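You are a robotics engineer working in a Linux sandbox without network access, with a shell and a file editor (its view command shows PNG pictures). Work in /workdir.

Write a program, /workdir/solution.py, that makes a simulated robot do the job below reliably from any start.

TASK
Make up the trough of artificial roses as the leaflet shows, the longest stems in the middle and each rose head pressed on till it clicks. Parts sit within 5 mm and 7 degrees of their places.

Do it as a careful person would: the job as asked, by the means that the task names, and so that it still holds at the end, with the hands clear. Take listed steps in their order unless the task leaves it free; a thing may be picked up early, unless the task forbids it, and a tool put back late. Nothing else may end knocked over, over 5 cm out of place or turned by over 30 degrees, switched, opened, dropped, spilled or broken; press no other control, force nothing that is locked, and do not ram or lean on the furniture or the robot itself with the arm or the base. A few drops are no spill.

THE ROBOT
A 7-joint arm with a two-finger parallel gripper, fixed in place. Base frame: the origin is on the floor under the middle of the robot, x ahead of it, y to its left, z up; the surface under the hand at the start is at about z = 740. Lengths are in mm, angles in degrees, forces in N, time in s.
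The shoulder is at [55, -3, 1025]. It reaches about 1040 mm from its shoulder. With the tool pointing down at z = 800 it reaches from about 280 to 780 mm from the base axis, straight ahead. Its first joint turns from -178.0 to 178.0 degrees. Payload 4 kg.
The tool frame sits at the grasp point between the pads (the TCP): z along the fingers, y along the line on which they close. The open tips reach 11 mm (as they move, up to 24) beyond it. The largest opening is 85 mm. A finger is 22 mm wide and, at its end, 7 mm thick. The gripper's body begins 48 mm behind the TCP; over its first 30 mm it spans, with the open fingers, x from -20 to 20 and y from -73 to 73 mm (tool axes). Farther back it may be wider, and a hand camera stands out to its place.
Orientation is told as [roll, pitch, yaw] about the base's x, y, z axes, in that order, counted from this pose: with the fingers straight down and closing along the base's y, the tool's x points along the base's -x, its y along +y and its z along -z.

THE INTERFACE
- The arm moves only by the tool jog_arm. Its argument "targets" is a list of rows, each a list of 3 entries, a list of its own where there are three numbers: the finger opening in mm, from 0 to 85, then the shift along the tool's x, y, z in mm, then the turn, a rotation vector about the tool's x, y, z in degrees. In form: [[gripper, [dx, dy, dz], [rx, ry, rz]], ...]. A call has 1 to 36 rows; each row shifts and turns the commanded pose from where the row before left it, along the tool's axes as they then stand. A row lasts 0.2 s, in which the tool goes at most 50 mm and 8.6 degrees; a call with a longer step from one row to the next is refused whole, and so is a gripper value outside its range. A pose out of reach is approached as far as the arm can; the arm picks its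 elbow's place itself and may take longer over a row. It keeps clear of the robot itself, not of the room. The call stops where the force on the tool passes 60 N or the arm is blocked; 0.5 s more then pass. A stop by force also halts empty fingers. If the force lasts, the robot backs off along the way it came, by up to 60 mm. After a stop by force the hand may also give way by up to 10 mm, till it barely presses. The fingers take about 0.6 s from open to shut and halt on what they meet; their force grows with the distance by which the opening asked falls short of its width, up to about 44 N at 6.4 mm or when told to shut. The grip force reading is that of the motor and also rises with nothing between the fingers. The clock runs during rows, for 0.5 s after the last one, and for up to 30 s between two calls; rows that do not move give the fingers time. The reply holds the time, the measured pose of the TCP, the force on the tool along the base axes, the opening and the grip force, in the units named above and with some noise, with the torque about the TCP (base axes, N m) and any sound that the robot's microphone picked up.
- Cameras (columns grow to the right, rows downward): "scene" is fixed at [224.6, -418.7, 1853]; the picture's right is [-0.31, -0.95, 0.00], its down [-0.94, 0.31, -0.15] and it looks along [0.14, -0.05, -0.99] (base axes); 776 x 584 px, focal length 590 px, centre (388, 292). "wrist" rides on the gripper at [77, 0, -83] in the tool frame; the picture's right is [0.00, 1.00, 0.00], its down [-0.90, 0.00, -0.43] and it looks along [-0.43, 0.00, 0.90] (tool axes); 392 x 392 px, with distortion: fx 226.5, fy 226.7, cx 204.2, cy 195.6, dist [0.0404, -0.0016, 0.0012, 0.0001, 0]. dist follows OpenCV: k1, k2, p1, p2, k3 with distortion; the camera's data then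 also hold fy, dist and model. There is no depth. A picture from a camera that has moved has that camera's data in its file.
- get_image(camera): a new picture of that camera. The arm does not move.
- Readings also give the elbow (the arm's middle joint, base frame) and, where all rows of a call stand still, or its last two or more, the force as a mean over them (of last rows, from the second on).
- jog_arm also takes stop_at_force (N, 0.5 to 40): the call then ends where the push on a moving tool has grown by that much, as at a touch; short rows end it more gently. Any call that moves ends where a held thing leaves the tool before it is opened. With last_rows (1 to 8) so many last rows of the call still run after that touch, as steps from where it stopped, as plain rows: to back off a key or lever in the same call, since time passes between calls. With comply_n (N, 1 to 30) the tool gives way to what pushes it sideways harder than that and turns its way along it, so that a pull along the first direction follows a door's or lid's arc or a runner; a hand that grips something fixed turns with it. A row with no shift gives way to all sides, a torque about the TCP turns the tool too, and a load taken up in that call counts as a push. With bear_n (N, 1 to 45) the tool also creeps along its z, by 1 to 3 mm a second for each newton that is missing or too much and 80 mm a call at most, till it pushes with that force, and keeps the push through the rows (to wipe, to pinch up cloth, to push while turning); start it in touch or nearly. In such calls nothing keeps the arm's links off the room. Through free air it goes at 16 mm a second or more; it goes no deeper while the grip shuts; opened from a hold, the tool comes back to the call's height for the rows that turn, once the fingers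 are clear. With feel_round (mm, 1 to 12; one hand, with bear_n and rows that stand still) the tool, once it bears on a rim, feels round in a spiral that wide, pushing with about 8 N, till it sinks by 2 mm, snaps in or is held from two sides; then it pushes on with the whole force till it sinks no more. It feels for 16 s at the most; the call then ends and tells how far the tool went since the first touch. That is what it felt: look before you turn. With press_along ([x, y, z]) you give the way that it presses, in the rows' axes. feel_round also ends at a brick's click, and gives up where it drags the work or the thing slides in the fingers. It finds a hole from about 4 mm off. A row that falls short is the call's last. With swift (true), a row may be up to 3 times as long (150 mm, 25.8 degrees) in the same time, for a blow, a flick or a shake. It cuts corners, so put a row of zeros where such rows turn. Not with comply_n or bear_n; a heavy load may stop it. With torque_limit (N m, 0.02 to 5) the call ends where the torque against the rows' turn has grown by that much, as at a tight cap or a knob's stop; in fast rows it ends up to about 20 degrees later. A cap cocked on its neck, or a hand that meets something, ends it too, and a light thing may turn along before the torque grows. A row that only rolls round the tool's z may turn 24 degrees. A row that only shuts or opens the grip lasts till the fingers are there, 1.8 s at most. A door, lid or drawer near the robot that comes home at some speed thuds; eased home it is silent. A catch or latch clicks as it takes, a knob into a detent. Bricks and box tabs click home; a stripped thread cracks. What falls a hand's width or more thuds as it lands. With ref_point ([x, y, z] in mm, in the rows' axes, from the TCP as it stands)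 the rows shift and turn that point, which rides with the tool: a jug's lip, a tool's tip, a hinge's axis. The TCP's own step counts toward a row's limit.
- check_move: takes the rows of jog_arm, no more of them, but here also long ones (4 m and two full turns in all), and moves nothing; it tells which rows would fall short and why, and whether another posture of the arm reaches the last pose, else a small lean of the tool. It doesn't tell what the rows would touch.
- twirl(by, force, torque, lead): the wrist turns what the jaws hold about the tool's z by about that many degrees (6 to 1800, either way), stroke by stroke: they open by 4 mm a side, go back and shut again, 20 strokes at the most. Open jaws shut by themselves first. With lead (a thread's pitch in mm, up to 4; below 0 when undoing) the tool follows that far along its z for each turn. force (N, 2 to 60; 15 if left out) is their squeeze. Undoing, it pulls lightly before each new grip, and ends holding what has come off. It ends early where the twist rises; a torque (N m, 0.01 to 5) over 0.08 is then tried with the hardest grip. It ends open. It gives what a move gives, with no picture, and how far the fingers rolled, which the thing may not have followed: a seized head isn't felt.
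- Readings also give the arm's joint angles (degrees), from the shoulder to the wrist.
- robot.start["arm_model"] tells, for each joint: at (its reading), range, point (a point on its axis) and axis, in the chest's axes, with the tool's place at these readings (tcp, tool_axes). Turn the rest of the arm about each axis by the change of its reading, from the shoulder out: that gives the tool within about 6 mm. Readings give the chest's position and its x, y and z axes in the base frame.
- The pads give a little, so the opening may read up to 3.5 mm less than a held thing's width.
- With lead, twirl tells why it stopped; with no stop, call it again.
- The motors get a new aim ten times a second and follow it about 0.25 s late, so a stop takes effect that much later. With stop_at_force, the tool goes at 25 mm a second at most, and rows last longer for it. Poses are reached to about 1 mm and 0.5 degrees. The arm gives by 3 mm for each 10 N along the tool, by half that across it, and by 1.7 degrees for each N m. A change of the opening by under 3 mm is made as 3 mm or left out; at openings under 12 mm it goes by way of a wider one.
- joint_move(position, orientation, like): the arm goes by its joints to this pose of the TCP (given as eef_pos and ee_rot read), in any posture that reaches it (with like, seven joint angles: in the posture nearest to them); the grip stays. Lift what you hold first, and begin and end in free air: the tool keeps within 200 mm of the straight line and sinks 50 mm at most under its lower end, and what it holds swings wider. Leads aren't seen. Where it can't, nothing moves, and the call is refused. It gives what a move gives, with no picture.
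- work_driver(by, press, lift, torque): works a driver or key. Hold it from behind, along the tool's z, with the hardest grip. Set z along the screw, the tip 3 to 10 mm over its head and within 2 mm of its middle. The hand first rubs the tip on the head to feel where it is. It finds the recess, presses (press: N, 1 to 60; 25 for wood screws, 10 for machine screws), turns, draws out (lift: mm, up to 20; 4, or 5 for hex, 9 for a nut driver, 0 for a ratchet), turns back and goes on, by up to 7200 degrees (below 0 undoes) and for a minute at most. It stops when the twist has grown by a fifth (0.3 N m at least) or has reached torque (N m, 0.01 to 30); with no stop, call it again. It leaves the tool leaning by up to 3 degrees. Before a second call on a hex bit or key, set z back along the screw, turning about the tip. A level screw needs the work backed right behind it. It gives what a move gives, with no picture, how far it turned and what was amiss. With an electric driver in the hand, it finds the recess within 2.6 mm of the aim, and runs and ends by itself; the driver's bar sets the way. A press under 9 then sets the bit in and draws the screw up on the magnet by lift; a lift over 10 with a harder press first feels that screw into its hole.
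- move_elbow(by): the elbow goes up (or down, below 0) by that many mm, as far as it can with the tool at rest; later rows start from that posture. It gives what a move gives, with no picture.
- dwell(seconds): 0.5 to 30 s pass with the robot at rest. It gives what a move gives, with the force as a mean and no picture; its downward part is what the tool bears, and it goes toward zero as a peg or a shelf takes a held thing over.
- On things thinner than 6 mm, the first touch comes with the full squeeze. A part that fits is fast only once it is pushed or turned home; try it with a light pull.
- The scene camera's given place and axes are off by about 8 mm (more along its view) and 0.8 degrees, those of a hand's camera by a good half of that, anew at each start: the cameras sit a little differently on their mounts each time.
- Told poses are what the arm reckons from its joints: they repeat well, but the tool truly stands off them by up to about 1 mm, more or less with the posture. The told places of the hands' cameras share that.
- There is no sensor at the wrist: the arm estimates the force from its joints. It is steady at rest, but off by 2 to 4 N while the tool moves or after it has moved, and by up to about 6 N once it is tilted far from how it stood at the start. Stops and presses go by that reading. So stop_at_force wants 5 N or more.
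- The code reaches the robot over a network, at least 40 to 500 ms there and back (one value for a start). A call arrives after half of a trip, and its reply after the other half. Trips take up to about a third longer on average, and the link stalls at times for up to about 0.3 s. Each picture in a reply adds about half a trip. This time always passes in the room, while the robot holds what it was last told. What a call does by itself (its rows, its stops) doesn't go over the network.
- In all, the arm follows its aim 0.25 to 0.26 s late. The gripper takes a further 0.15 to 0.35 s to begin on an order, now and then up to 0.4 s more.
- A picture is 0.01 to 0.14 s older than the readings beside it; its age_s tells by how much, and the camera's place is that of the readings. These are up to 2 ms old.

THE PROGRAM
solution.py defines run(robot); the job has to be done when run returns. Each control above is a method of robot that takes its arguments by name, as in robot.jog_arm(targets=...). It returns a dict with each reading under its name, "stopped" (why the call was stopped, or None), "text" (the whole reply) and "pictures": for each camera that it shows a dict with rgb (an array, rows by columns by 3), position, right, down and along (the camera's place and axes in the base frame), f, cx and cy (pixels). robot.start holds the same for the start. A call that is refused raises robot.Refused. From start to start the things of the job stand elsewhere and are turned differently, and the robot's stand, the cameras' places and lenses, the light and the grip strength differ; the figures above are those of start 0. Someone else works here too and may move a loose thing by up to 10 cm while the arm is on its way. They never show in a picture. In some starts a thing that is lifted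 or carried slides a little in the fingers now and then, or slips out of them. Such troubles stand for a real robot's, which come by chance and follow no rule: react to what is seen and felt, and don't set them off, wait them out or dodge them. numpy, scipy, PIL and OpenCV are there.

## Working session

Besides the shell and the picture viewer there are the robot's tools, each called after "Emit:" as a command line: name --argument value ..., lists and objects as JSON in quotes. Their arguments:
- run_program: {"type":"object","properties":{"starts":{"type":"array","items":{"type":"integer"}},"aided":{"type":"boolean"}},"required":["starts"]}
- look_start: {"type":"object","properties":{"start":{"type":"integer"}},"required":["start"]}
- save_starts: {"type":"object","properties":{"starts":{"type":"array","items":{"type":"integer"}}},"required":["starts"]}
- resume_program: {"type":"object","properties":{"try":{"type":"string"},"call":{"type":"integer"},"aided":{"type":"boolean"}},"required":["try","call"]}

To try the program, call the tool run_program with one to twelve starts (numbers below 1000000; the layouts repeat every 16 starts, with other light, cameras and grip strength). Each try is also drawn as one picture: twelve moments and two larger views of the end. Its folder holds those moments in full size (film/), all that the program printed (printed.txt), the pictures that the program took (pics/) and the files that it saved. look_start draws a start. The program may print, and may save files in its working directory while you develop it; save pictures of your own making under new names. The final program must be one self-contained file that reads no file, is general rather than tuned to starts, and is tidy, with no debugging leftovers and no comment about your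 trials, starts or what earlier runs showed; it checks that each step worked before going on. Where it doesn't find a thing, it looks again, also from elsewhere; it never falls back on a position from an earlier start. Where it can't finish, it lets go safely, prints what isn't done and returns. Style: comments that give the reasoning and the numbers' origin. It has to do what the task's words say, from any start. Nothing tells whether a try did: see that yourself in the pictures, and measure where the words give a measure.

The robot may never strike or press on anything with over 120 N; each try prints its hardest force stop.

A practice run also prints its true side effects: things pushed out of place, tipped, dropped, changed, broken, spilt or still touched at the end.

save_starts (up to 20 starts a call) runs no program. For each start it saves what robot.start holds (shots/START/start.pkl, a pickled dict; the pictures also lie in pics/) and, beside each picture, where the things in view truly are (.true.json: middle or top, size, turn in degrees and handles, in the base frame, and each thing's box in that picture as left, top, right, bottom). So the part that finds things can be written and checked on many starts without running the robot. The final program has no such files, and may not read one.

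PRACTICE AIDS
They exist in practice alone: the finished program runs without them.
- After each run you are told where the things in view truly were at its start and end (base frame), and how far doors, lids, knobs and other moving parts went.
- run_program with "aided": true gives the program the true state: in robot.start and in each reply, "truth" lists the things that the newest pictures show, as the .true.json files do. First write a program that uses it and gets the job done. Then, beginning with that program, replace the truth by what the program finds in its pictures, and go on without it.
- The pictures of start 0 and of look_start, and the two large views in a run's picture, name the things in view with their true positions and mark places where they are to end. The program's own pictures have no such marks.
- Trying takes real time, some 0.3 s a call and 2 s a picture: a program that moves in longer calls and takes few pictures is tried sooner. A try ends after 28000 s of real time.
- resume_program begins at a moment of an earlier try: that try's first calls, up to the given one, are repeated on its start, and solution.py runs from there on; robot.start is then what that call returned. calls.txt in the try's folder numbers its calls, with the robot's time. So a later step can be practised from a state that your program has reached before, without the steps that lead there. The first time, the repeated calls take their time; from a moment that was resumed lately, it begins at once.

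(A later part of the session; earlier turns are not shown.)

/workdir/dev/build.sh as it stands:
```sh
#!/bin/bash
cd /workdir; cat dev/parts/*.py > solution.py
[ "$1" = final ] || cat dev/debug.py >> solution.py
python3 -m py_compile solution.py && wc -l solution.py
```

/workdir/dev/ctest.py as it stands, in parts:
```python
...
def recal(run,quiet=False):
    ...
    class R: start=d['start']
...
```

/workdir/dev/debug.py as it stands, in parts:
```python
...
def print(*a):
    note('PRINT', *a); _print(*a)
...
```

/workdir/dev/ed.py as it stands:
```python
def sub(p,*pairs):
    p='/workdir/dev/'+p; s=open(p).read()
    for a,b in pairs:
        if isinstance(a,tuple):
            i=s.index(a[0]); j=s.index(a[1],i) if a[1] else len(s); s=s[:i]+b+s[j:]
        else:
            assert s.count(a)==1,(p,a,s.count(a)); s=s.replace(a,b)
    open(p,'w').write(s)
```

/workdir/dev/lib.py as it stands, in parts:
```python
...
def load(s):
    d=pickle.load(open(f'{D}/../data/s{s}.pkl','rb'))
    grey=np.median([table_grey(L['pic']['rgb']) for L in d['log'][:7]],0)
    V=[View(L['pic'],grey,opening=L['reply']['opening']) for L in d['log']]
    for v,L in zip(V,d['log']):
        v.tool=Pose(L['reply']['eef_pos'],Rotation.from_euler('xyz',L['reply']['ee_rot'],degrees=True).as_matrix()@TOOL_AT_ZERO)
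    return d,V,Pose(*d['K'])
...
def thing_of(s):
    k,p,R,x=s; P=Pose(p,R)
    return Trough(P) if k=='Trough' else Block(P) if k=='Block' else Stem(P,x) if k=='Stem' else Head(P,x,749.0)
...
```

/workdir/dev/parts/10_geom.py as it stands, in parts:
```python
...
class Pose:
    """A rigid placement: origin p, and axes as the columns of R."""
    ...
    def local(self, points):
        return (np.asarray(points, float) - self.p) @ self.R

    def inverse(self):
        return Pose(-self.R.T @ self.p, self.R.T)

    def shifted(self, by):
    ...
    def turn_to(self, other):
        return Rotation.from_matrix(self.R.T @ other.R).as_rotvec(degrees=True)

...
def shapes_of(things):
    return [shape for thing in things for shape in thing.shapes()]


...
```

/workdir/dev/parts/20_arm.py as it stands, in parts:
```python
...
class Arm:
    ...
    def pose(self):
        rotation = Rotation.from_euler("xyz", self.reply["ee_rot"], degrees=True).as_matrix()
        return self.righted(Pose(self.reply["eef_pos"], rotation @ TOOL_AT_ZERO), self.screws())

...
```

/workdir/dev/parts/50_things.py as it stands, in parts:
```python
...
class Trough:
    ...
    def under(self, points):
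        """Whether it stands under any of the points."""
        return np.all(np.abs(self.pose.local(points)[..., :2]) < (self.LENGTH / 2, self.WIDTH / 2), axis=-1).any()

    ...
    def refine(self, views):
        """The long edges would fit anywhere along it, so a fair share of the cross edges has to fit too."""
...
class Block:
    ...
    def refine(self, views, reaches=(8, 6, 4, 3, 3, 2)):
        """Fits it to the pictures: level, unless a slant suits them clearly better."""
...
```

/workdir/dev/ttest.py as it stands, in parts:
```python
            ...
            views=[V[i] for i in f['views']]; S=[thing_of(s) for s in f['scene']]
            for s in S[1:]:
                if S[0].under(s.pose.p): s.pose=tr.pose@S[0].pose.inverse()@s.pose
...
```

View /tmp/a.png

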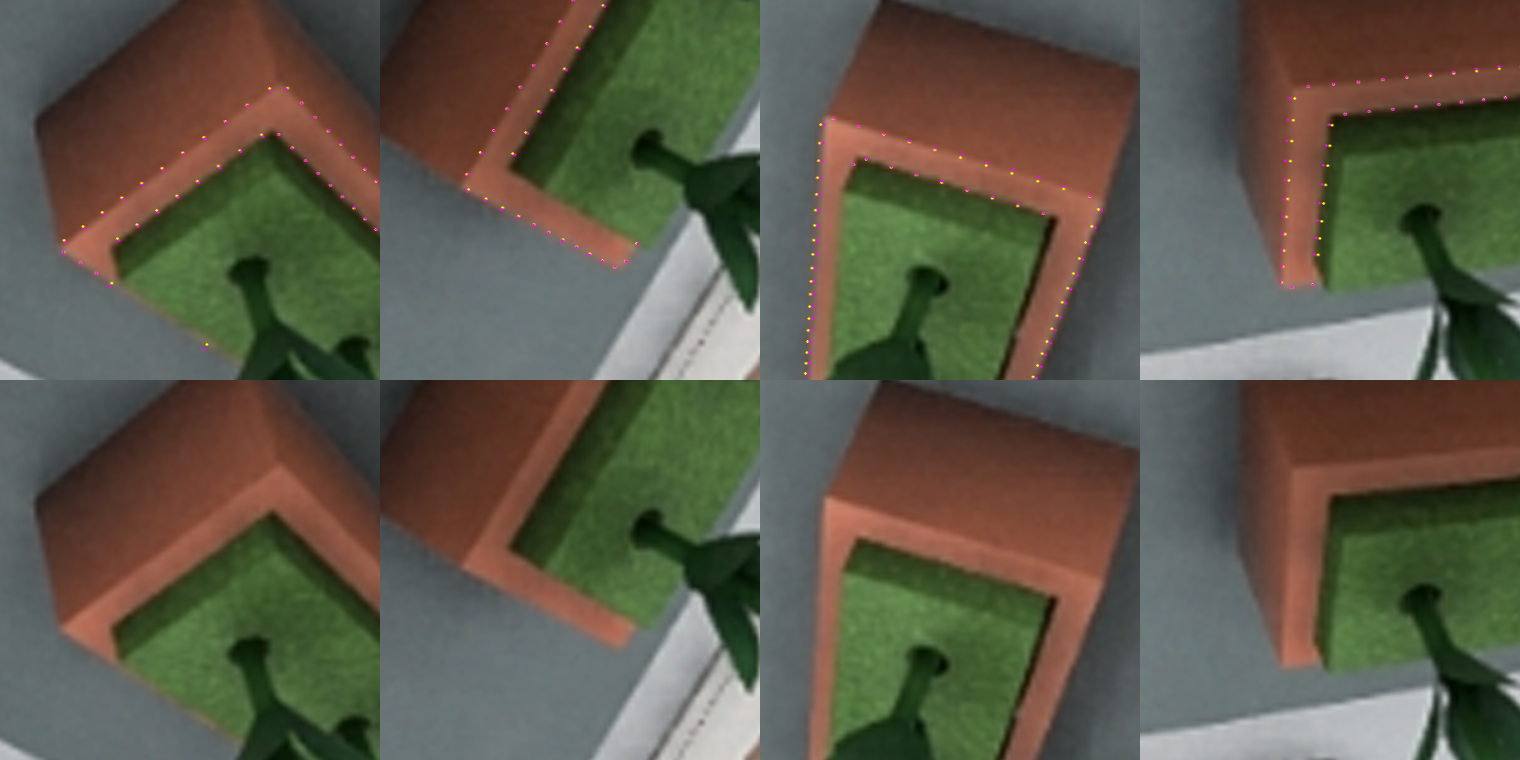

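```bash
cd /workdir; cat > /tmp/v.py <<'E'
import sys; sys.path.insert(0,'/workdir/dev')
from ctest import *
for run in ('030_start109','030_start101'):
    d,V,tr0,k,job=recal(run,True); tr=copy.copy(tr0); o=[]
    for n,f in enumerate(d['fits']):
        if 'before' in f and f['before'][0][0]=='Trough':
            views=[V[i] for i in f['views']]; S=[thing_of(s) for s in f['scene']]; r=[]
            for src in (tr,tr0):
                S2=[copy.copy(s) for s in S[1:]]
                for s in S2:
                    if S[0].under(s.pose.p): s.pose=src.pose@S[0].pose.inverse()@s.pose
                t=copy.copy(src); t.screens=shapes_of(S2); q=t.refine(views)
                r.append(f"{tr0.pose.local(t.pose.p).round(1)} {tr0.pose.turn_to(t.pose).round(2)} q{q:.2f}")
                if src is tr and q>=.5: nxt=t
                elif src is tr: nxt=tr
            tr=nxt
            if n>70: print(n,*r)
E
python3 /tmp/v.py
```

```text
73 [ 0.7 -0.4  0.5] [ 0.   -0.    0.26] q0.88 [ 0.7 -0.2  0.1] [-0.   -0.    0.14] q0.78
78 [ 0.5 -0.3  0.4] [ 0. -0. -0.] q0.75 [ 0.5 -0.6 -0. ] [ 0.  -0.   0.2] q0.66
83 [0.5 0.4 0.3] [ 0.   -0.    0.22] q0.83 [0.5 0.4 0. ] [-0.    0.    0.21] q0.84
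84 [ 0.2 -0.3  0.2] [0.   0.   0.23] q0.91 [ 0.2 -0.3  0. ] [0.   0.   0.23] q0.92
85 [-0.1 -0.4  0.3] [0.   0.   0.22] q0.92 [-0.1 -0.3  0.2] [0.   0.   0.22] q0.92
86 [-0.  -0.6  0.4] [0.   0.   0.25] q0.90 [ 0.  -0.4  0.1] [0.   0.   0.24] q0.89
87 [ 0.2 -0.8  0.5] [0.   0.   0.22] q0.86 [ 0.3 -0.5  0.1] [ 0.   -0.    0.22] q0.84
88 [ 0.  -1.   0.6] [0.   0.   0.31] q0.91 [ 0.2 -0.7  0.2] [-0.  -0.   0.3] q0.89
89 [ 0.3 -1.6  0.8] [0.   0.   0.38] q0.95 [ 0.6 -1.3  0.2] [-0.   -0.    0.36] q0.95
90 [-0.7 -1.3  0.9] [0.   0.   0.39] q0.92 [ 0.5 -1.2  0.4] [-0.   -0.    0.26] q0.93
91 [-3.7 -0.5  1.2] [0.   0.   0.56] q0.77 [ 0.6 -0.8  0.6] [-0.   -0.    0.17] q0.88
92 [-15.    0.8   1.1] [0.   0.   1.48] q0.77 [-0.  -0.8  0.4] [-0.   -0.    0.31] q0.90
93 [-16.    5.1   1.3] [ 0.   -0.    3.07] q0.25 [ 0.9 -1.2  0.4] [-0.   -0.    0.19] q0.89
94 [-15.9   5.6   1.2] [ 0.   -0.    3.52] q0.33 [ 0.6 -0.8  0.5] [-0.    0.    0.22] q0.68
95 [-14.9   4.6   1. ] [0.   0.   3.64] q0.25 [-0.3 -1.1  0. ] [0.   0.   0.29] q0.74
97 [-15.5   4.9   1.5] [ 0.   -0.    3.45] q0.37 [ 0.1 -0.8  0.3] [-0.   -0.    0.27] q0.72
98 [-15.5   4.9   1.4] [ 0.   -0.    3.55] q0.33 [ 0.1 -0.8  0.4] [-0.   -0.    0.26] q0.77
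71 [-0.1 -0.5  0.1] [ 0. -0. -0.] q0.96 [-0.1 -0.6  0.1] [ 0.   -0.   -0.01] q0.94
72 [-0.2 -1.   0.4] [ 0.   -0.   -0.06] q0.66 [-0.1 -1.   0.3] [-0.   -0.   -0.05] q0.66
77 [-0.  -0.8  0.1] [ 0.  -0.  -0.1] q0.83 [ 0.  -0.7 -0.1] [ 0.   -0.   -0.09] q0.86
82 [-0.1 -0.3  0.1] [ 0.   -0.   -0.06] q0.88 [-0.1 -0.2 -0. ] [ 0.   0.  -0.1] q0.88
87 [-0.3 -0.2  0.1] [ 0.   -0.   -0.09] q0.93 [-0.3 -0.2  0.1] [-0.    0.   -0.07] q0.91
92 [-0.1 -0.2  0.1] [ 0.   -0.    0.04] q0.84 [-0.1 -0.2  0.1] [0.   0.   0.03] q0.86
97 [-0.  -0.4  0.1] [ 0.   -0.    0.02] q0.64 [ 0.1 -0.4 -0.1] [-0.    0.    0.01] q0.64
102 [ 0.2 -0.1  0.1] [ 0.   -0.    0.07] q0.80 [ 0.1 -0.3 -0. ] [-0.   0.  -0.1] q0.74
103 [-0.4 -1.  -0. ] [ 0.   -0.   -0.01] q0.84 [-0.3 -0.9 -0. ] [ 0.    0.   -0.06] q0.85
104 [-1.1 -1.2  0. ] [ 0.   -0.    0.11] q0.79 [-0.3 -0.8  0. ] [ 0.   -0.    0.02] q0.82
105 [-1.2 -2.2  0.1] [ 0.   -0.    0.26] q0.53 [ 0.1 -0.8  0.1] [ 0.   -0.   -0.01] q0.78
106 [-1.2 -4.1 -0. ] [ 0.   -0.    0.48] q0.28 [-0.  -0.4  0.1] [ 0.    0.   -0.11] q0.71
107 [ 7.4 -4.3  0. ] [ 0.   -0.    0.86] q0.47 [ 0.  -0.5 -0. ] [0.   0.   0.06] q0.67
108 [-1.2 -4.4 -0. ] [ 0.  -0.   0.6] q0.28 [-0.1 -0.7 -0. ] [ 0.    0.   -0.17] q0.65
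109 [-0.3 -4.   0. ] [ 0.   -0.    0.44] q0.43 [ 0.1 -0.6  0.1] [-0.    0.   -0.18] q0.57
110 [ 7.2 -4.1 -0. ] [ 0.   -0.    0.73] q0.48 [-0.2 -0.3 -0.1] [ 0.    0.   -0.07] q0.54
111 [ 6.9 -4.3  0.1] [ 0.   -0.    0.67] q0.49 [ 0.  -0.5  0. ] [ 0.    0.   -0.11] q0.58
112 [-8.5 -4.   0.1] [ 0.   -0.    1.19] q0.73 [-0.5 -0.6  0. ] [0.   0.   0.02] q0.70
114 [ -7.  -10.4   0.2] [ 0.   -0.    2.28] q0.41 [-0.1 -0.6  0.2] [-0.    0.   -0.02] q0.60
115 [ -2.  -10.2   0.2] [ 0.   -0.    2.23] q0.39 [-0.5 -0.8  0.2] [-0.   -0.    0.06] q0.51
116 [ -2.2 -10.2   0.2] [ 0.   -0.    2.19] q0.42 [-0.3 -0.3  0. ] [-0.    0.   -0.08] q0.53
117 [ -6.1 -10.2   0.1] [ 0.   -0.    2.09] q0.46 [ 0.4 -0.2  0. ] [ 0.   0.  -0.2] q0.52
```

```bash
cd /workdir; python3 - <<'E'
import sys; sys.path.insert(0,'/workdir/dev')
from ed import sub
sub('parts/10_geom.py',
('''        return Pose(-self.R.T @ self.p, self.R.T)
''','''        back = np.linalg.inv(self.R)            # with the transpose, rounding errors would triple at each fit
        return Pose(-back @ self.p, back)
'''))
E
python3 - <<'E'
import pickle,numpy as np
for r in ('030_start104','030_start109','030_start101','030_start103','024_start42'):
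    d=pickle.load(open(f'/workdir/runs/{r}/log.pkl','rb'))
    print(r,['%.0e'%abs(f['before'][0][2].T@f['before'][0][2]-np.eye(3)).max() for f in d['fits'] if 'before' in f and f['before'][0][0]=='Trough'][::4])
E
sed -i 's/^            for s in S\[1:\]:/            for s in S[1:]:\n                s.pose.R=Rotation.from_matrix(s.pose.R).as_matrix(); S[0].pose.R=Rotation.from_matrix(S[0].pose.R).as_matrix()/' dev/ttest.py
(python3 dev/ttest.py 030_start101 030_start102 030_start103 030_start104 > /tmp/o1 2>&1 &  python3 dev/ttest.py 030_start108 030_start109 030_start110 030_start111 > /tmp/o2 2>&1; wait); cat /tmp/o1 /tmp/o2 | sed 's/np.float64//g'
```

```text
030_start104 ['4e-16', '5e-14', '4e-12', '3e-10', '2e-08', '6e-07', '5e-05', '4e-03', '4e-01', '2e-15', '7e-14']
030_start109 ['4e-16', '4e-14', '4e-12', '3e-10', '8e-09', '6e-07', '5e-05', '4e-03', '1e-01']
030_start101 ['2e-16', '1e-14', '1e-12', '9e-11', '7e-09', '6e-07', '5e-05', '4e-03', '1e-01', '1e-01', '6e-15']
030_start103 ['2e-16', '2e-14', '2e-12', '2e-10', '1e-08', '1e-06', '8e-05', '7e-03']
024_start42 ['2e-16', '2e-14', '1e-12', '1e-10', '1e-08', '4e-21', '3e-15']
101 116 [204, 205, 206, 207] from [-0.5 -1.3] q0.42 ((0.42), (0.52), 25, [-0.5, -1.1]) ((0.41), (0.52), 25, [-0.5, -1.0])
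101 117 [209, 210] from [-0.5 -1.3] q0.35 ((0.35), (0.44), 9, [-0.1, -0.7]) ((0.35), (0.62), 13, [0.6, -0.2])
102 16 [59, 60] from [-0.9  0.2] q0.45 ((0.45), (0.42), 65, [-1.2, 0.3]) ((0.45), (0.42), 65, [-1.2, 0.3])
103 12 [29, 30] from [-1.6 -0.5] q0.39 ((0.39), (0.31), 36, [-1.6, -0.8]) ((0.39), (0.31), 36, [-1.6, -0.8])
104 12 [37, 38] from [-1.8 -0.5] q0.42 ((0.42), (0.27), 48, [-1.8, -0.5]) ((0.43), (0.27), 48, [-1.8, -0.5])
104 63 [112, 113] from [-1.5 -1.1] q0.28 ((0.81), (0.0), 4, [-1.5, -1.0]) ((0.81), (0.0), 4, [-1.5, -1.0])
110 12 [30, 31] from [0.6 0.2] q0.36 ((0.36), (0.18), 61, [1.0, 0.6]) ((0.36), (0.18), 61, [1.1, 0.6])
110 90 [148, 149] from [ 2.6 -0.3] q0.86 ((0.86), (0.83), 23, [2.8, -0.7]) ((0.87), (0.83), 23, [2.8, -0.7])
111 12 [30, 31] from [-0.2 -0.3] q0.46 ((0.46), (0.3), 89, [-0.2, -0.4]) ((0.46), (0.3), 89, [-0.2, -0.4])
```

```bash
cd /workdir; dev/build.sh
```

```text
2443 solution.py
```

Emit:
run_program --starts '[105,106,112,113,114,115,116,117,118,120,121,125]' --aided true

```text
start 105: the program ran to its end; ended at 1073 s after 639 calls; force stops 0; side effects: none; picture: runs/031_start105/film.png
truly, at the start (base frame, mm): moss block middle [262.0, -520.0, 774.0], turned -143.0 degrees; moss block middle [501.0, -605.0, 772.0], turned -8.0 degrees; short stem middle [495.0, -140.0, 756.0], turned 45.0 degrees; medium stem middle [515.0, -237.0, 831.0], turned -135.0 degrees; long stem middle [519.0, -349.0, 845.0], turned -135.0 degrees; long stem middle [462.0, -290.0, 846.0], turned -135.0 degrees; medium stem middle [571.0, -294.0, 831.0], turned -135.0 degrees; short stem middle [406.0, -236.0, 815.0], turned -135.0 degrees; yellow rose head middle [148.0, -601.0, 787.0], turned -135.0 degrees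; pink rose head middle [152.0, -711.0, 787.0], turned -135.0 degrees; white rose head middle [92.0, -544.0, 787.0], turned -135.0 degrees; white rose head middle [95.0, -654.0, 787.0], turned -135.0 degrees; pink rose head middle [39.0, -598.0, 787.0], turned -135.0 degrees; yellow rose head middle [205.0, -658.0, 787.0], turned -135.0 degrees; flower kit board middle [343.0, -484.0, 758.0], turned -135.0 degrees
truly, at the end (base frame, mm): moss block middle [435.0, -467.0, 782.0], turned -135.0 degrees; moss block middle [325.0, -577.0, 782.0], turned -135.0 degrees; short stem middle [286.0, -612.0, 835.0], turned 59.0 degrees; medium stem middle [325.0, -581.0, 850.0], turned 176.0 degrees; long stem middle [397.0, -507.0, 865.0], turned 168.0 degrees; long stem middle [359.0, -538.0, 865.0], turned 43.0 degrees; medium stem middle [432.0, -464.0, 850.0], turned 35.0 degrees; short stem middle [469.0, -427.0, 835.0], turned 29.0 degrees; yellow rose head middle [289.0, -614.0, 910.0], turned -120.0 degrees; pink rose head middle [325.0, -577.0, 940.0], turned -75.0 degrees; white rose head middle [362.0, -540.0, 970.0], turned -90.0 degrees; white rose head middle [398.0, -503.0, 970.0], turned -105.0 degrees; pink rose head middle [435.0, -467.0, 940.0], turned -105.0 degrees; yellow rose head middle [471.0, -430.0, 910.0], turned -120.0 degrees; flower trough middle [380.0, -522.0, 772.0], turned -135.0 degrees; flower kit board middle [343.0, -485.0, 758.0], turned -135.0 degrees
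The trough is made up.
pics 164 calls 639 cpu 64 wall 1310 clock 1065.9

start 106: the program ran to its end; ended at 1657 s after 859 calls; force stops 0; side effects: none; picture: runs/031_start106/film.png
truly, at the start (base frame, mm): moss block middle [432.0, -5.0, 774.0], turned -96.0 degrees; moss block middle [628.0, -195.0, 774.0], turned -90.0 degrees; short stem middle [354.0, 195.0, 815.0], turned -90.0 degrees; medium stem middle [432.0, 196.0, 831.0], turned -90.0 degrees; long stem middle [633.0, 169.0, 764.0], turned 111.0 degrees; long stem middle [431.0, 122.0, 846.0], turned -90.0 degrees; medium stem middle [512.0, 196.0, 831.0], turned -90.0 degrees; short stem middle [354.0, 120.0, 815.0], turned -90.0 degrees; yellow rose head middle [430.0, -320.0, 787.0], turned -90.0 degrees; pink rose head middle [510.0, -395.0, 787.0], turned -90.0 degrees; white rose head middle [350.0, -320.0, 787.0], turned -90.0 degrees; white rose head middle [430.0, -395.0, 787.0], turned -90.0 degrees; pink rose head middle [350.0, -395.0, 787.0], turned -90.0 degrees; yellow rose head middle [510.0, -320.0, 787.0], turned -90.0 degrees; flower trough middle [537.0, -100.0, 772.0], turned -90.0 degrees; flower kit board middle [485.0, -100.0, 758.0], turned -90.0 degrees
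truly, at the end (base frame, mm): moss block middle [536.0, -22.0, 782.0], turned -90.0 degrees; moss block middle [535.0, -176.0, 782.0], turned -90.0 degrees; short stem middle [533.0, -231.0, 835.0], turned 147.0 degrees; medium stem middle [539.0, -176.0, 850.0], turned -90.0 degrees; long stem middle [532.0, -127.0, 865.0], turned 129.0 degrees; long stem middle [535.0, -77.0, 865.0], turned -174.0 degrees; medium stem middle [539.0, -22.0, 850.0], turned -88.0 degrees; short stem middle [532.0, 29.0, 835.0], turned 107.0 degrees; yellow rose head middle [535.0, -228.0, 910.0], turned -90.0 degrees; pink rose head middle [535.0, -22.0, 940.0], turned -61.0 degrees; white rose head middle [535.0, -125.0, 970.0], turned 120.0 degrees; white rose head middle [535.0, -73.0, 970.0], turned -30.0 degrees; pink rose head middle [535.0, -176.0, 940.0], turned -15.0 degrees; yellow rose head middle [535.0, 30.0, 910.0], turned -75.0 degrees; flower trough middle [536.0, -100.0, 772.0], turned -90.0 degrees; flower kit board middle [485.0, -100.0, 758.0], turned -90.0 degrees
Setback: the moss block is not where it was.
Setback: the pink rose head can't be reached.
The trough is made up.
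pics 228 calls 859 cpu 131 wall 1877 clock 1649.9

start 112: the program ran to its end; ended at 1187 s after 692 calls; force stops 0; side effects: none; picture: runs/031_start112/film.png
truly, at the start (base frame, mm): moss block middle [416.0, -408.0, 774.0], turned -107.0 degrees; moss block middle [447.0, -653.0, 774.0], turned -135.0 degrees; short stem middle [530.0, -183.0, 815.0], turned -135.0 degrees; medium stem middle [585.0, -237.0, 831.0], turned -135.0 degrees; long stem middle [590.0, -349.0, 845.0], turned -135.0 degrees; long stem middle [532.0, -290.0, 846.0], turned -135.0 degrees; medium stem middle [642.0, -294.0, 831.0], turned -135.0 degrees; short stem middle [476.0, -236.0, 815.0], turned -135.0 degrees; yellow rose head middle [219.0, -601.0, 787.0], turned -135.0 degrees; pink rose head middle [223.0, -711.0, 787.0], turned -135.0 degrees; white rose head middle [163.0, -545.0, 787.0], turned -135.0 degrees; white rose head middle [166.0, -654.0, 787.0], turned -135.0 degrees; pink rose head middle [109.0, -598.0, 787.0], turned -135.0 degrees; yellow rose head middle [276.0, -658.0, 787.0], turned -135.0 degrees; flower kit board middle [414.0, -484.0, 758.0], turned -135.0 degrees; flower trough middle [450.0, -521.0, 772.0], turned -135.0 degrees
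truly, at the end (base frame, mm): moss block middle [504.0, -466.0, 782.0], turned -135.0 degrees; moss block middle [396.0, -575.0, 782.0], turned -135.0 degrees; short stem middle [538.0, -428.0, 835.0], turned 60.0 degrees; medium stem middle [505.0, -470.0, 850.0], turned -162.0 degrees; long stem middle [434.0, -542.0, 865.0], turned -159.0 degrees; long stem middle [470.0, -500.0, 865.0], turned -34.0 degrees; pink rose head middle [396.0, -575.0, 940.0], turned -75.0 degrees; white rose head middle [468.0, -503.0, 970.0], turned -75.0 degrees; white rose head middle [432.0, -538.0, 970.0], turned -105.0 degrees; pink rose head middle [504.0, -467.0, 940.0], turned -75.0 degrees; yellow rose head middle [541.0, -430.0, 910.0], turned -120.0 degrees; flower trough middle [449.0, -520.0, 772.0], turned -135.0 degrees; flower kit board middle [414.0, -484.0, 758.0], turned -135.0 degrees
Setback: a move ended early: stopped in row 1: the held thing left the tool; the commanded pose is now the measured one.
The trough is made up.
pics 176 calls 692 cpu 108 wall 1503 clock 1182.2

start 113: the program ran to its end; ended at 876 s after 565 calls; force stops 0; side effects: none; picture: runs/031_start113/film.png
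truly, at the start (base frame, mm): moss block middle [582.0, -377.0, 774.0], turned -135.0 degrees; moss block middle [447.0, -511.0, 774.0], turned -135.0 degrees; short stem middle [530.0, -42.0, 815.0], turned -135.0 degrees; medium stem middle [585.0, -96.0, 831.0], turned -135.0 degrees; long stem middle [590.0, -208.0, 845.0], turned -135.0 degrees; long stem middle [533.0, -151.0, 845.0], turned -135.0 degrees; medium stem middle [642.0, -153.0, 831.0], turned -135.0 degrees; short stem middle [476.0, -95.0, 815.0], turned -135.0 degrees; yellow rose head middle [219.0, -460.0, 787.0], turned -135.0 degrees; pink rose head middle [223.0, -569.0, 787.0], turned -135.0 degrees; white rose head middle [163.0, -403.0, 787.0], turned -135.0 degrees; white rose head middle [166.0, -513.0, 787.0], turned -135.0 degrees; pink rose head middle [110.0, -456.0, 787.0], turned -135.0 degrees; yellow rose head middle [276.0, -516.0, 787.0], turned -135.0 degrees; flower kit board middle [414.0, -343.0, 758.0], turned -135.0 degrees; flower trough middle [450.0, -380.0, 772.0], turned -135.0 degrees
truly, at the end (base frame, mm): moss block middle [396.0, -435.0, 782.0], turned -135.0 degrees; moss block middle [505.0, -325.0, 782.0], turned -135.0 degrees; short stem middle [541.0, -293.0, 835.0], turned 165.0 degrees; medium stem middle [509.0, -325.0, 850.0], turned -85.0 degrees; long stem middle [431.0, -403.0, 865.0], turned 155.0 degrees; long stem middle [467.0, -359.0, 865.0], turned 31.0 degrees; medium stem middle [395.0, -440.0, 850.0], turned 169.0 degrees; short stem middle [357.0, -475.0, 835.0], turned 148.0 degrees; yellow rose head middle [542.0, -290.0, 910.0], turned -135.0 degrees; pink rose head middle [396.0, -436.0, 940.0], turned -106.0 degrees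; white rose head middle [469.0, -362.0, 970.0], turned -90.0 degrees; white rose head middle [432.0, -399.0, 970.0], turned -90.0 degrees; pink rose head middle [505.0, -325.0, 940.0], turned -90.0 degrees; yellow rose head middle [359.0, -472.0, 910.0], turned -120.0 degrees; flower trough middle [450.0, -380.0, 772.0], turned -135.0 degrees; flower kit board middle [414.0, -343.0, 758.0], turned -135.0 degrees
The trough is made up.
pics 150 calls 565 cpu 42 wall 1096 clock 872.7

start 114: the program ran to its end; ended at 908 s after 582 calls; force stops 0; side effects: none; picture: runs/031_start114/film.png
truly, at the start (base frame, mm): moss block middle [472.0, -214.0, 774.0], turned 24.0 degrees; moss block middle [683.0, -510.0, 765.0], turned -119.0 degrees; short stem middle [600.0, -42.0, 815.0], turned -135.0 degrees; medium stem middle [656.0, -96.0, 831.0], turned -135.0 degrees; long stem middle [660.0, -208.0, 845.0], turned -135.0 degrees; long stem middle [603.0, -149.0, 846.0], turned -135.0 degrees; medium stem middle [713.0, -153.0, 831.0], turned -135.0 degrees; short stem middle [547.0, -95.0, 815.0], turned -135.0 degrees; yellow rose head middle [290.0, -460.0, 787.0], turned -135.0 degrees; pink rose head middle [293.0, -569.0, 787.0], turned -135.0 degrees; white rose head middle [233.0, -403.0, 787.0], turned -135.0 degrees; white rose head middle [237.0, -513.0, 787.0], turned -135.0 degrees; pink rose head middle [180.0, -456.0, 787.0], turned -135.0 degrees; yellow rose head middle [346.0, -516.0, 787.0], turned -135.0 degrees
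truly, at the end (base frame, mm): moss block middle [575.0, -325.0, 782.0], turned -135.0 degrees; moss block middle [466.0, -435.0, 782.0], turned -135.0 degrees; short stem middle [614.0, -290.0, 835.0], turned -121.0 degrees; medium stem middle [465.0, -439.0, 850.0], turned 165.0 degrees; long stem middle [538.0, -366.0, 865.0], turned -174.0 degrees; long stem middle [503.0, -403.0, 865.0], turned -174.0 degrees; medium stem middle [577.0, -322.0, 850.0], turned -41.0 degrees; short stem middle [427.0, -475.0, 835.0], turned 148.0 degrees; yellow rose head middle [611.0, -289.0, 910.0], turned 30.0 degrees; pink rose head middle [575.0, -325.0, 940.0], turned -75.0 degrees; white rose head middle [502.0, -399.0, 970.0], turned -90.0 degrees; white rose head middle [538.0, -362.0, 970.0], turned -75.0 degrees; pink rose head middle [465.0, -435.0, 940.0], turned -91.0 degrees; yellow rose head middle [429.0, -471.0, 910.0], turned -135.0 degrees; flower trough middle [521.0, -380.0, 772.0], turned -135.0 degrees; flower kit board middle [484.0, -343.0, 758.0], turned -135.0 degrees
The trough is made up.
pics 151 calls 582 cpu 54 wall 1154 clock 904.3

start 115: the program ran to its end; ended at 1484 s after 721 calls; force stops 0; side effects: none; picture: runs/031_start115/film.png
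truly, at the start (base frame, mm): moss block middle [416.0, -351.0, 774.0], turned -19.0 degrees; moss block middle [483.0, -617.0, 774.0], turned -135.0 degrees; short stem middle [621.0, -82.0, 756.0], turned 88.0 degrees; medium stem middle [621.0, -202.0, 831.0], turned -135.0 degrees; long stem middle [625.0, -314.0, 845.0], turned -135.0 degrees; long stem middle [568.0, -255.0, 846.0], turned -135.0 degrees; medium stem middle [677.0, -259.0, 831.0], turned -135.0 degrees; short stem middle [491.0, -259.0, 765.0], turned -172.0 degrees; yellow rose head middle [254.0, -566.0, 787.0], turned -135.0 degrees; pink rose head middle [258.0, -675.0, 787.0], turned -135.0 degrees; white rose head middle [198.0, -509.0, 787.0], turned -135.0 degrees; white rose head middle [201.0, -619.0, 787.0], turned -135.0 degrees; pink rose head middle [145.0, -562.0, 787.0], turned -135.0 degrees; yellow rose head middle [311.0, -622.0, 787.0], turned -135.0 degrees
truly, at the end (base frame, mm): moss block middle [540.0, -432.0, 782.0], turned -135.0 degrees; moss block middle [431.0, -541.0, 782.0], turned -135.0 degrees; short stem middle [573.0, -395.0, 835.0], turned 87.0 degrees; medium stem middle [536.0, -430.0, 850.0], turned 72.0 degrees; long stem middle [464.0, -503.0, 865.0], turned 76.0 degrees; long stem middle [506.0, -472.0, 865.0], turned -148.0 degrees; medium stem middle [432.0, -546.0, 850.0], turned -162.0 degrees; short stem middle [398.0, -575.0, 835.0], turned -48.0 degrees; yellow rose head middle [395.0, -578.0, 910.0], turned -90.0 degrees; pink rose head middle [540.0, -431.0, 940.0], turned -75.0 degrees; white rose head middle [469.0, -503.0, 970.0], turned 105.0 degrees; white rose head middle [504.0, -469.0, 970.0], turned -75.0 degrees; pink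 rose head middle [431.0, -542.0, 940.0], turned -90.0 degrees; yellow rose head middle [576.0, -395.0, 910.0], turned -135.0 degrees; flower trough middle [485.0, -486.0, 772.0], turned -135.0 degrees; flower kit board middle [449.0, -449.0, 758.0], turned -135.0 degrees
Setback: the moss block is not where it was.
The trough is made up.
pics 182 calls 721 cpu 116 wall 1691 clock 1479.5

start 116: the program ran to its end; ended at 1103 s after 630 calls; force stops 0; side effects: none; picture: runs/031_start116/film.png
truly, at the start (base frame, mm): moss block middle [368.0, -354.0, 774.0], turned -44.0 degrees; moss block middle [640.0, -504.0, 770.0], turned 101.0 degrees; short stem middle [565.0, -77.0, 815.0], turned -135.0 degrees; medium stem middle [621.0, -131.0, 831.0], turned -135.0 degrees; long stem middle [752.0, -266.0, 758.0], turned -116.0 degrees; long stem middle [568.0, -184.0, 846.0], turned -135.0 degrees; medium stem middle [707.0, -220.0, 767.0], turned -14.0 degrees; short stem middle [491.0, -143.0, 764.0], turned 22.0 degrees; yellow rose head middle [255.0, -495.0, 787.0], turned -135.0 degrees; pink rose head middle [258.0, -605.0, 787.0], turned -135.0 degrees; white rose head middle [198.0, -438.0, 787.0], turned -135.0 degrees; white rose head middle [202.0, -548.0, 787.0], turned -135.0 degrees; pink rose head middle [145.0, -491.0, 787.0], turned -135.0 degrees; yellow rose head middle [311.0, -552.0, 787.0], turned -135.0 degrees
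truly, at the end (base frame, mm): moss block middle [540.0, -361.0, 782.0], turned -135.0 degrees; moss block middle [432.0, -470.0, 782.0], turned 45.0 degrees; short stem middle [573.0, -321.0, 835.0], turned 45.0 degrees; medium stem middle [540.0, -365.0, 850.0], turned 178.0 degrees; long stem middle [471.0, -431.0, 865.0], turned -50.0 degrees; long stem middle [500.0, -396.0, 865.0], turned 65.0 degrees; medium stem middle [435.0, -468.0, 850.0], turned -66.0 degrees; short stem middle [399.0, -505.0, 835.0], turned -63.0 degrees; yellow rose head middle [576.0, -323.0, 910.0], turned -135.0 degrees; pink rose head middle [432.0, -470.0, 940.0], turned -105.0 degrees; white rose head middle [468.0, -434.0, 970.0], turned -90.0 degrees; white rose head middle [504.0, -397.0, 970.0], turned -90.0 degrees; pink rose head middle [540.0, -361.0, 940.0], turned -120.0 degrees; yellow rose head middle [395.0, -507.0, 910.0], turned -121.0 degrees; flower trough middle [486.0, -415.0, 772.0], turned -135.0 degrees; flower kit board middle [449.0, -378.0, 758.0], turned -135.0 degrees
The trough is made up.
pics 155 calls 630 cpu 59 wall 1348 clock 1096.5

start 117: the program ran to its end; ended at 1111 s after 661 calls; force stops 0; side effects: none; picture: runs/031_start117/film.png
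truly, at the start (base frame, mm): moss block middle [286.0, -416.0, 774.0], turned -146.0 degrees; moss block middle [377.0, -653.0, 774.0], turned -135.0 degrees; short stem middle [546.0, -131.0, 751.0], turned -42.0 degrees; medium stem middle [445.0, -111.0, 758.0], turned 160.0 degrees; long stem middle [519.0, -349.0, 845.0], turned -135.0 degrees; long stem middle [463.0, -292.0, 846.0], turned -135.0 degrees; medium stem middle [594.0, -336.0, 767.0], turned -117.0 degrees; short stem middle [372.0, -279.0, 765.0], turned -104.0 degrees; yellow rose head middle [148.0, -601.0, 787.0], turned -135.0 degrees; pink rose head middle [152.0, -711.0, 787.0], turned -135.0 degrees; white rose head middle [92.0, -544.0, 787.0], turned -135.0 degrees; white rose head middle [95.0, -654.0, 787.0], turned -135.0 degrees; pink rose head middle [39.0, -598.0, 787.0], turned -135.0 degrees; yellow rose head middle [205.0, -658.0, 787.0], turned -135.0 degrees
truly, at the end (base frame, mm): moss block middle [434.0, -467.0, 782.0], turned 45.0 degrees; moss block middle [325.0, -576.0, 782.0], turned -135.0 degrees; short stem middle [473.0, -434.0, 835.0], turned -160.0 degrees; medium stem middle [431.0, -466.0, 850.0], turned 73.0 degrees; long stem middle [359.0, -537.0, 865.0], turned 43.0 degrees; long stem middle [395.0, -500.0, 865.0], turned 40.0 degrees; medium stem middle [327.0, -573.0, 851.0], turned -65.0 degrees; short stem middle [292.0, -610.0, 835.0], turned -48.0 degrees; yellow rose head middle [471.0, -431.0, 910.0], turned -120.0 degrees; pink rose head middle [434.0, -467.0, 940.0], turned -60.0 degrees; white rose head middle [362.0, -539.0, 970.0], turned -90.0 degrees; white rose head middle [398.0, -503.0, 970.0], turned -105.0 degrees; pink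 rose head middle [322.0, -574.0, 940.0], turned -105.0 degrees; yellow rose head middle [289.0, -612.0, 910.0], turned -135.0 degrees; flower trough middle [379.0, -521.0, 772.0], turned -135.0 degrees; flower kit board middle [343.0, -484.0, 758.0], turned -135.0 degrees
truly, parts that move: pedal bin lid turns from 0 (shut) to 94 (open) degrees: -0 at the start, -0 to -0 on the way, -0 at the end
The trough is made up.
pics 162 calls 661 cpu 80 wall 1383 clock 1105.7

start 118: the program ran to its end; ended at 1094 s after 572 calls; force stops 0; side effects: none; picture: runs/031_start118/film.png
truly, at the start (base frame, mm): moss block middle [547.0, -483.0, 774.0], turned -135.0 degrees; moss block middle [412.0, -617.0, 774.0], turned -135.0 degrees; short stem middle [494.0, -148.0, 815.0], turned -135.0 degrees; medium stem middle [550.0, -202.0, 831.0], turned -135.0 degrees; long stem middle [554.0, -314.0, 845.0], turned -135.0 degrees; long stem middle [497.0, -255.0, 846.0], turned -135.0 degrees; medium stem middle [699.0, -358.0, 760.0], turned -114.0 degrees; short stem middle [441.0, -201.0, 815.0], turned -135.0 degrees; yellow rose head middle [184.0, -566.0, 787.0], turned -135.0 degrees; pink rose head middle [187.0, -675.0, 787.0], turned -135.0 degrees; white rose head middle [127.0, -509.0, 787.0], turned -135.0 degrees; white rose head middle [131.0, -619.0, 787.0], turned -135.0 degrees; pink rose head middle [74.0, -562.0, 787.0], turned -135.0 degrees; yellow rose head middle [240.0, -622.0, 787.0], turned -135.0 degrees; flower kit board middle [378.0, -449.0, 758.0], turned -135.0 degrees; flower trough middle [415.0, -486.0, 772.0], turned -135.0 degrees
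truly, at the end (base frame, mm): moss block middle [470.0, -431.0, 782.0], turned -135.0 degrees; moss block middle [360.0, -540.0, 782.0], turned -134.0 degrees; short stem middle [323.0, -581.0, 835.0], turned 172.0 degrees; medium stem middle [469.0, -436.0, 850.0], turned 173.0 degrees; long stem middle [433.0, -472.0, 865.0], turned 168.0 degrees; long stem middle [400.0, -502.0, 865.0], turned -77.0 degrees; medium stem middle [357.0, -538.0, 850.0], turned 57.0 degrees; short stem middle [504.0, -398.0, 835.0], turned 154.0 degrees; yellow rose head middle [506.0, -394.0, 910.0], turned -75.0 degrees; pink rose head middle [470.0, -432.0, 940.0], turned -75.0 degrees; white rose head middle [396.0, -504.0, 970.0], turned -90.0 degrees; white rose head middle [433.0, -469.0, 970.0], turned -90.0 degrees; pink rose head middle [360.0, -539.0, 940.0], turned -120.0 degrees; yellow rose head middle [323.0, -578.0, 910.0], turned -135.0 degrees; flower trough middle [415.0, -485.0, 772.0], turned -135.0 degrees; flower kit board middle [378.0, -449.0, 758.0], turned -135.0 degrees
The trough is made up.
pics 147 calls 572 cpu 38 wall 1309 clock 1090.9

start 120: the program ran to its end; ended at 38 s after 32 calls; force stops 0; side effects: none; picture: runs/031_start120/film.png
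truly, at the start (base frame, mm): moss block middle [409.0, -344.0, 774.0], turned -150.0 degrees; moss block middle [448.0, -582.0, 774.0], turned -135.0 degrees; short stem middle [530.0, -112.0, 815.0], turned -135.0 degrees; medium stem middle [585.0, -167.0, 831.0], turned -135.0 degrees; long stem middle [717.0, -339.0, 764.0], turned 69.0 degrees; long stem middle [532.0, -219.0, 846.0], turned -135.0 degrees; medium stem middle [693.0, -235.0, 767.0], turned -20.0 degrees; short stem middle [477.0, -166.0, 815.0], turned -135.0 degrees; yellow rose head middle [219.0, -530.0, 787.0], turned -135.0 degrees; pink rose head middle [223.0, -640.0, 787.0], turned -135.0 degrees; white rose head middle [163.0, -474.0, 787.0], turned -135.0 degrees; white rose head middle [166.0, -583.0, 787.0], turned -135.0 degrees; pink rose head middle [110.0, -527.0, 787.0], turned -135.0 degrees; yellow rose head middle [276.0, -587.0, 787.0], turned -135.0 degrees; flower kit board middle [414.0, -414.0, 758.0], turned -135.0 degrees
truly, at the end (base frame, mm): moss block middle [409.0, -344.0, 774.0], turned -150.0 degrees; moss block middle [448.0, -582.0, 774.0], turned -135.0 degrees; short stem middle [530.0, -112.0, 815.0], turned -135.0 degrees; medium stem middle [585.0, -167.0, 831.0], turned -135.0 degrees; long stem middle [717.0, -339.0, 764.0], turned 69.0 degrees; long stem middle [532.0, -219.0, 846.0], turned -135.0 degrees; medium stem middle [693.0, -235.0, 767.0], turned -20.0 degrees; short stem middle [477.0, -166.0, 815.0], turned -135.0 degrees; yellow rose head middle [219.0, -530.0, 787.0], turned -135.0 degrees; pink rose head middle [223.0, -640.0, 787.0], turned -135.0 degrees; white rose head middle [163.0, -474.0, 787.0], turned -135.0 degrees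; white rose head middle [166.0, -583.0, 787.0], turned -135.0 degrees; pink rose head middle [110.0, -527.0, 787.0], turned -135.0 degrees; yellow rose head middle [276.0, -587.0, 787.0], turned -135.0 degrees
Setback: a move ended early: fell short.
Setback: a move ended early: fell short.
Setback: a move ended early: fell short.
Setback: a move ended early: fell short.
Setback: a move ended early: fell short.
Setback: a move ended early: fell short.
Not done: moss block, moss block, short stem, short stem, medium stem, medium stem, long stem, long stem, yellow rose head, yellow rose head, pink rose head, pink rose head, white rose head, white rose head, the check of rose 1, the check of rose 2, the check of rose 3, the check of rose 4, the check of rose 5, the check of rose 6.
pics 0 calls 32 cpu 0 wall 32 clock []

start 121: the program ran to its end; ended at 1093 s after 578 calls; force stops 0; side effects: none; picture: runs/031_start121/film.png
truly, at the start (base frame, mm): moss block middle [262.0, -520.0, 774.0], turned -143.0 degrees; moss block middle [501.0, -605.0, 772.0], turned -8.0 degrees; short stem middle [495.0, -140.0, 756.0], turned 45.0 degrees; medium stem middle [515.0, -237.0, 831.0], turned -135.0 degrees; long stem middle [519.0, -349.0, 845.0], turned -135.0 degrees; long stem middle [462.0, -290.0, 846.0], turned -135.0 degrees; medium stem middle [571.0, -294.0, 831.0], turned -135.0 degrees; short stem middle [406.0, -236.0, 815.0], turned -135.0 degrees; yellow rose head middle [148.0, -601.0, 787.0], turned -135.0 degrees; pink rose head middle [152.0, -711.0, 787.0], turned -135.0 degrees; white rose head middle [92.0, -544.0, 787.0], turned -135.0 degrees; white rose head middle [95.0, -654.0, 787.0], turned -135.0 degrees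; pink rose head middle [39.0, -598.0, 787.0], turned -135.0 degrees; yellow rose head middle [205.0, -658.0, 787.0], turned -135.0 degrees; flower kit board middle [343.0, -484.0, 758.0], turned -135.0 degrees; flower trough middle [380.0, -521.0, 772.0], turned -135.0 degrees
truly, at the end (base frame, mm): moss block middle [433.0, -467.0, 782.0], turned 46.0 degrees; moss block middle [324.0, -575.0, 782.0], turned -135.0 degrees; short stem middle [285.0, -609.0, 835.0], turned 55.0 degrees; medium stem middle [431.0, -463.0, 850.0], turned 32.0 degrees; long stem middle [401.0, -504.0, 865.0], turned -87.0 degrees; long stem middle [364.0, -537.0, 865.0], turned -70.0 degrees; medium stem middle [323.0, -579.0, 850.0], turned 170.0 degrees; short stem middle [467.0, -426.0, 835.0], turned 31.0 degrees; yellow rose head middle [288.0, -611.0, 910.0], turned -45.0 degrees; pink rose head middle [323.0, -575.0, 940.0], turned -75.0 degrees; white rose head middle [92.0, -545.0, 787.0], turned -135.0 degrees; white rose head middle [95.0, -654.0, 787.0], turned -135.0 degrees; pink rose head middle [433.0, -466.0, 940.0], turned -105.0 degrees; yellow rose head middle [470.0, -429.0, 910.0], turned -135.0 degrees; flower trough middle [379.0, -521.0, 772.0], turned -135.0 degrees; flower kit board middle [343.0, -484.0, 758.0], turned -135.0 degrees
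Setback: the moss block is not where it was.
Setback: a move ended early: fell short.
Setback: a move ended early: fell short.
Setback: a move ended early: fell short.
Setback: a move ended early: fell short.
Setback: a move ended early: fell short.
Setback: a move ended early: fell short.
Not done: white rose head, white rose head, the check of rose 1, the check of rose 2, the check of rose 3, the check of rose 4, the check of rose 5, the check of rose 6.
pics 140 calls 578 cpu 56 wall 1242 clock 1037.9

start 125: the program ran to its end; ended at 970 s after 609 calls; force stops 0; side effects: none; picture: runs/031_start125/film.png
truly, at the start (base frame, mm): moss block middle [368.0, -241.0, 774.0], turned 54.0 degrees; moss block middle [602.0, -536.0, 765.0], turned -154.0 degrees; short stem middle [530.0, -42.0, 815.0], turned -135.0 degrees; medium stem middle [585.0, -96.0, 831.0], turned -135.0 degrees; long stem middle [720.0, -228.0, 764.0], turned 104.0 degrees; long stem middle [532.0, -149.0, 846.0], turned -135.0 degrees; medium stem middle [691.0, -161.0, 767.0], turned -140.0 degrees; short stem middle [477.0, -95.0, 815.0], turned -135.0 degrees; yellow rose head middle [219.0, -460.0, 787.0], turned -135.0 degrees; pink rose head middle [223.0, -569.0, 787.0], turned -135.0 degrees; white rose head middle [163.0, -403.0, 787.0], turned -135.0 degrees; white rose head middle [166.0, -513.0, 787.0], turned -135.0 degrees; pink rose head middle [110.0, -456.0, 787.0], turned -135.0 degrees; yellow rose head middle [276.0, -516.0, 787.0], turned -135.0 degrees; flower trough middle [450.0, -380.0, 772.0], turned -135.0 degrees; flower kit board middle [414.0, -343.0, 758.0], turned -135.0 degrees
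truly, at the end (base frame, mm): moss block middle [505.0, -325.0, 782.0], turned 45.0 degrees; moss block middle [397.0, -434.0, 782.0], turned 45.0 degrees; short stem middle [358.0, -467.0, 835.0], turned 24.0 degrees; medium stem middle [509.0, -326.0, 850.0], turned -88.0 degrees; long stem middle [430.0, -396.0, 865.0], turned 67.0 degrees; long stem middle [467.0, -366.0, 865.0], turned 153.0 degrees; medium stem middle [399.0, -431.0, 850.0], turned -41.0 degrees; short stem middle [546.0, -289.0, 835.0], turned -92.0 degrees; yellow rose head middle [360.0, -470.0, 910.0], turned -90.0 degrees; pink rose head middle [505.0, -326.0, 940.0], turned -90.0 degrees; white rose head middle [433.0, -397.0, 970.0], turned -90.0 degrees; white rose head middle [469.0, -362.0, 970.0], turned -90.0 degrees; pink rose head middle [396.0, -434.0, 940.0], turned -135.0 degrees; yellow rose head middle [542.0, -289.0, 910.0], turned -119.0 degrees; flower trough middle [450.0, -379.0, 772.0], turned -135.0 degrees; flower kit board middle [414.0, -343.0, 758.0], turned -135.0 degrees
The trough is made up.
pics 153 calls 609 cpu 54 wall 1264 clock 967.4
```

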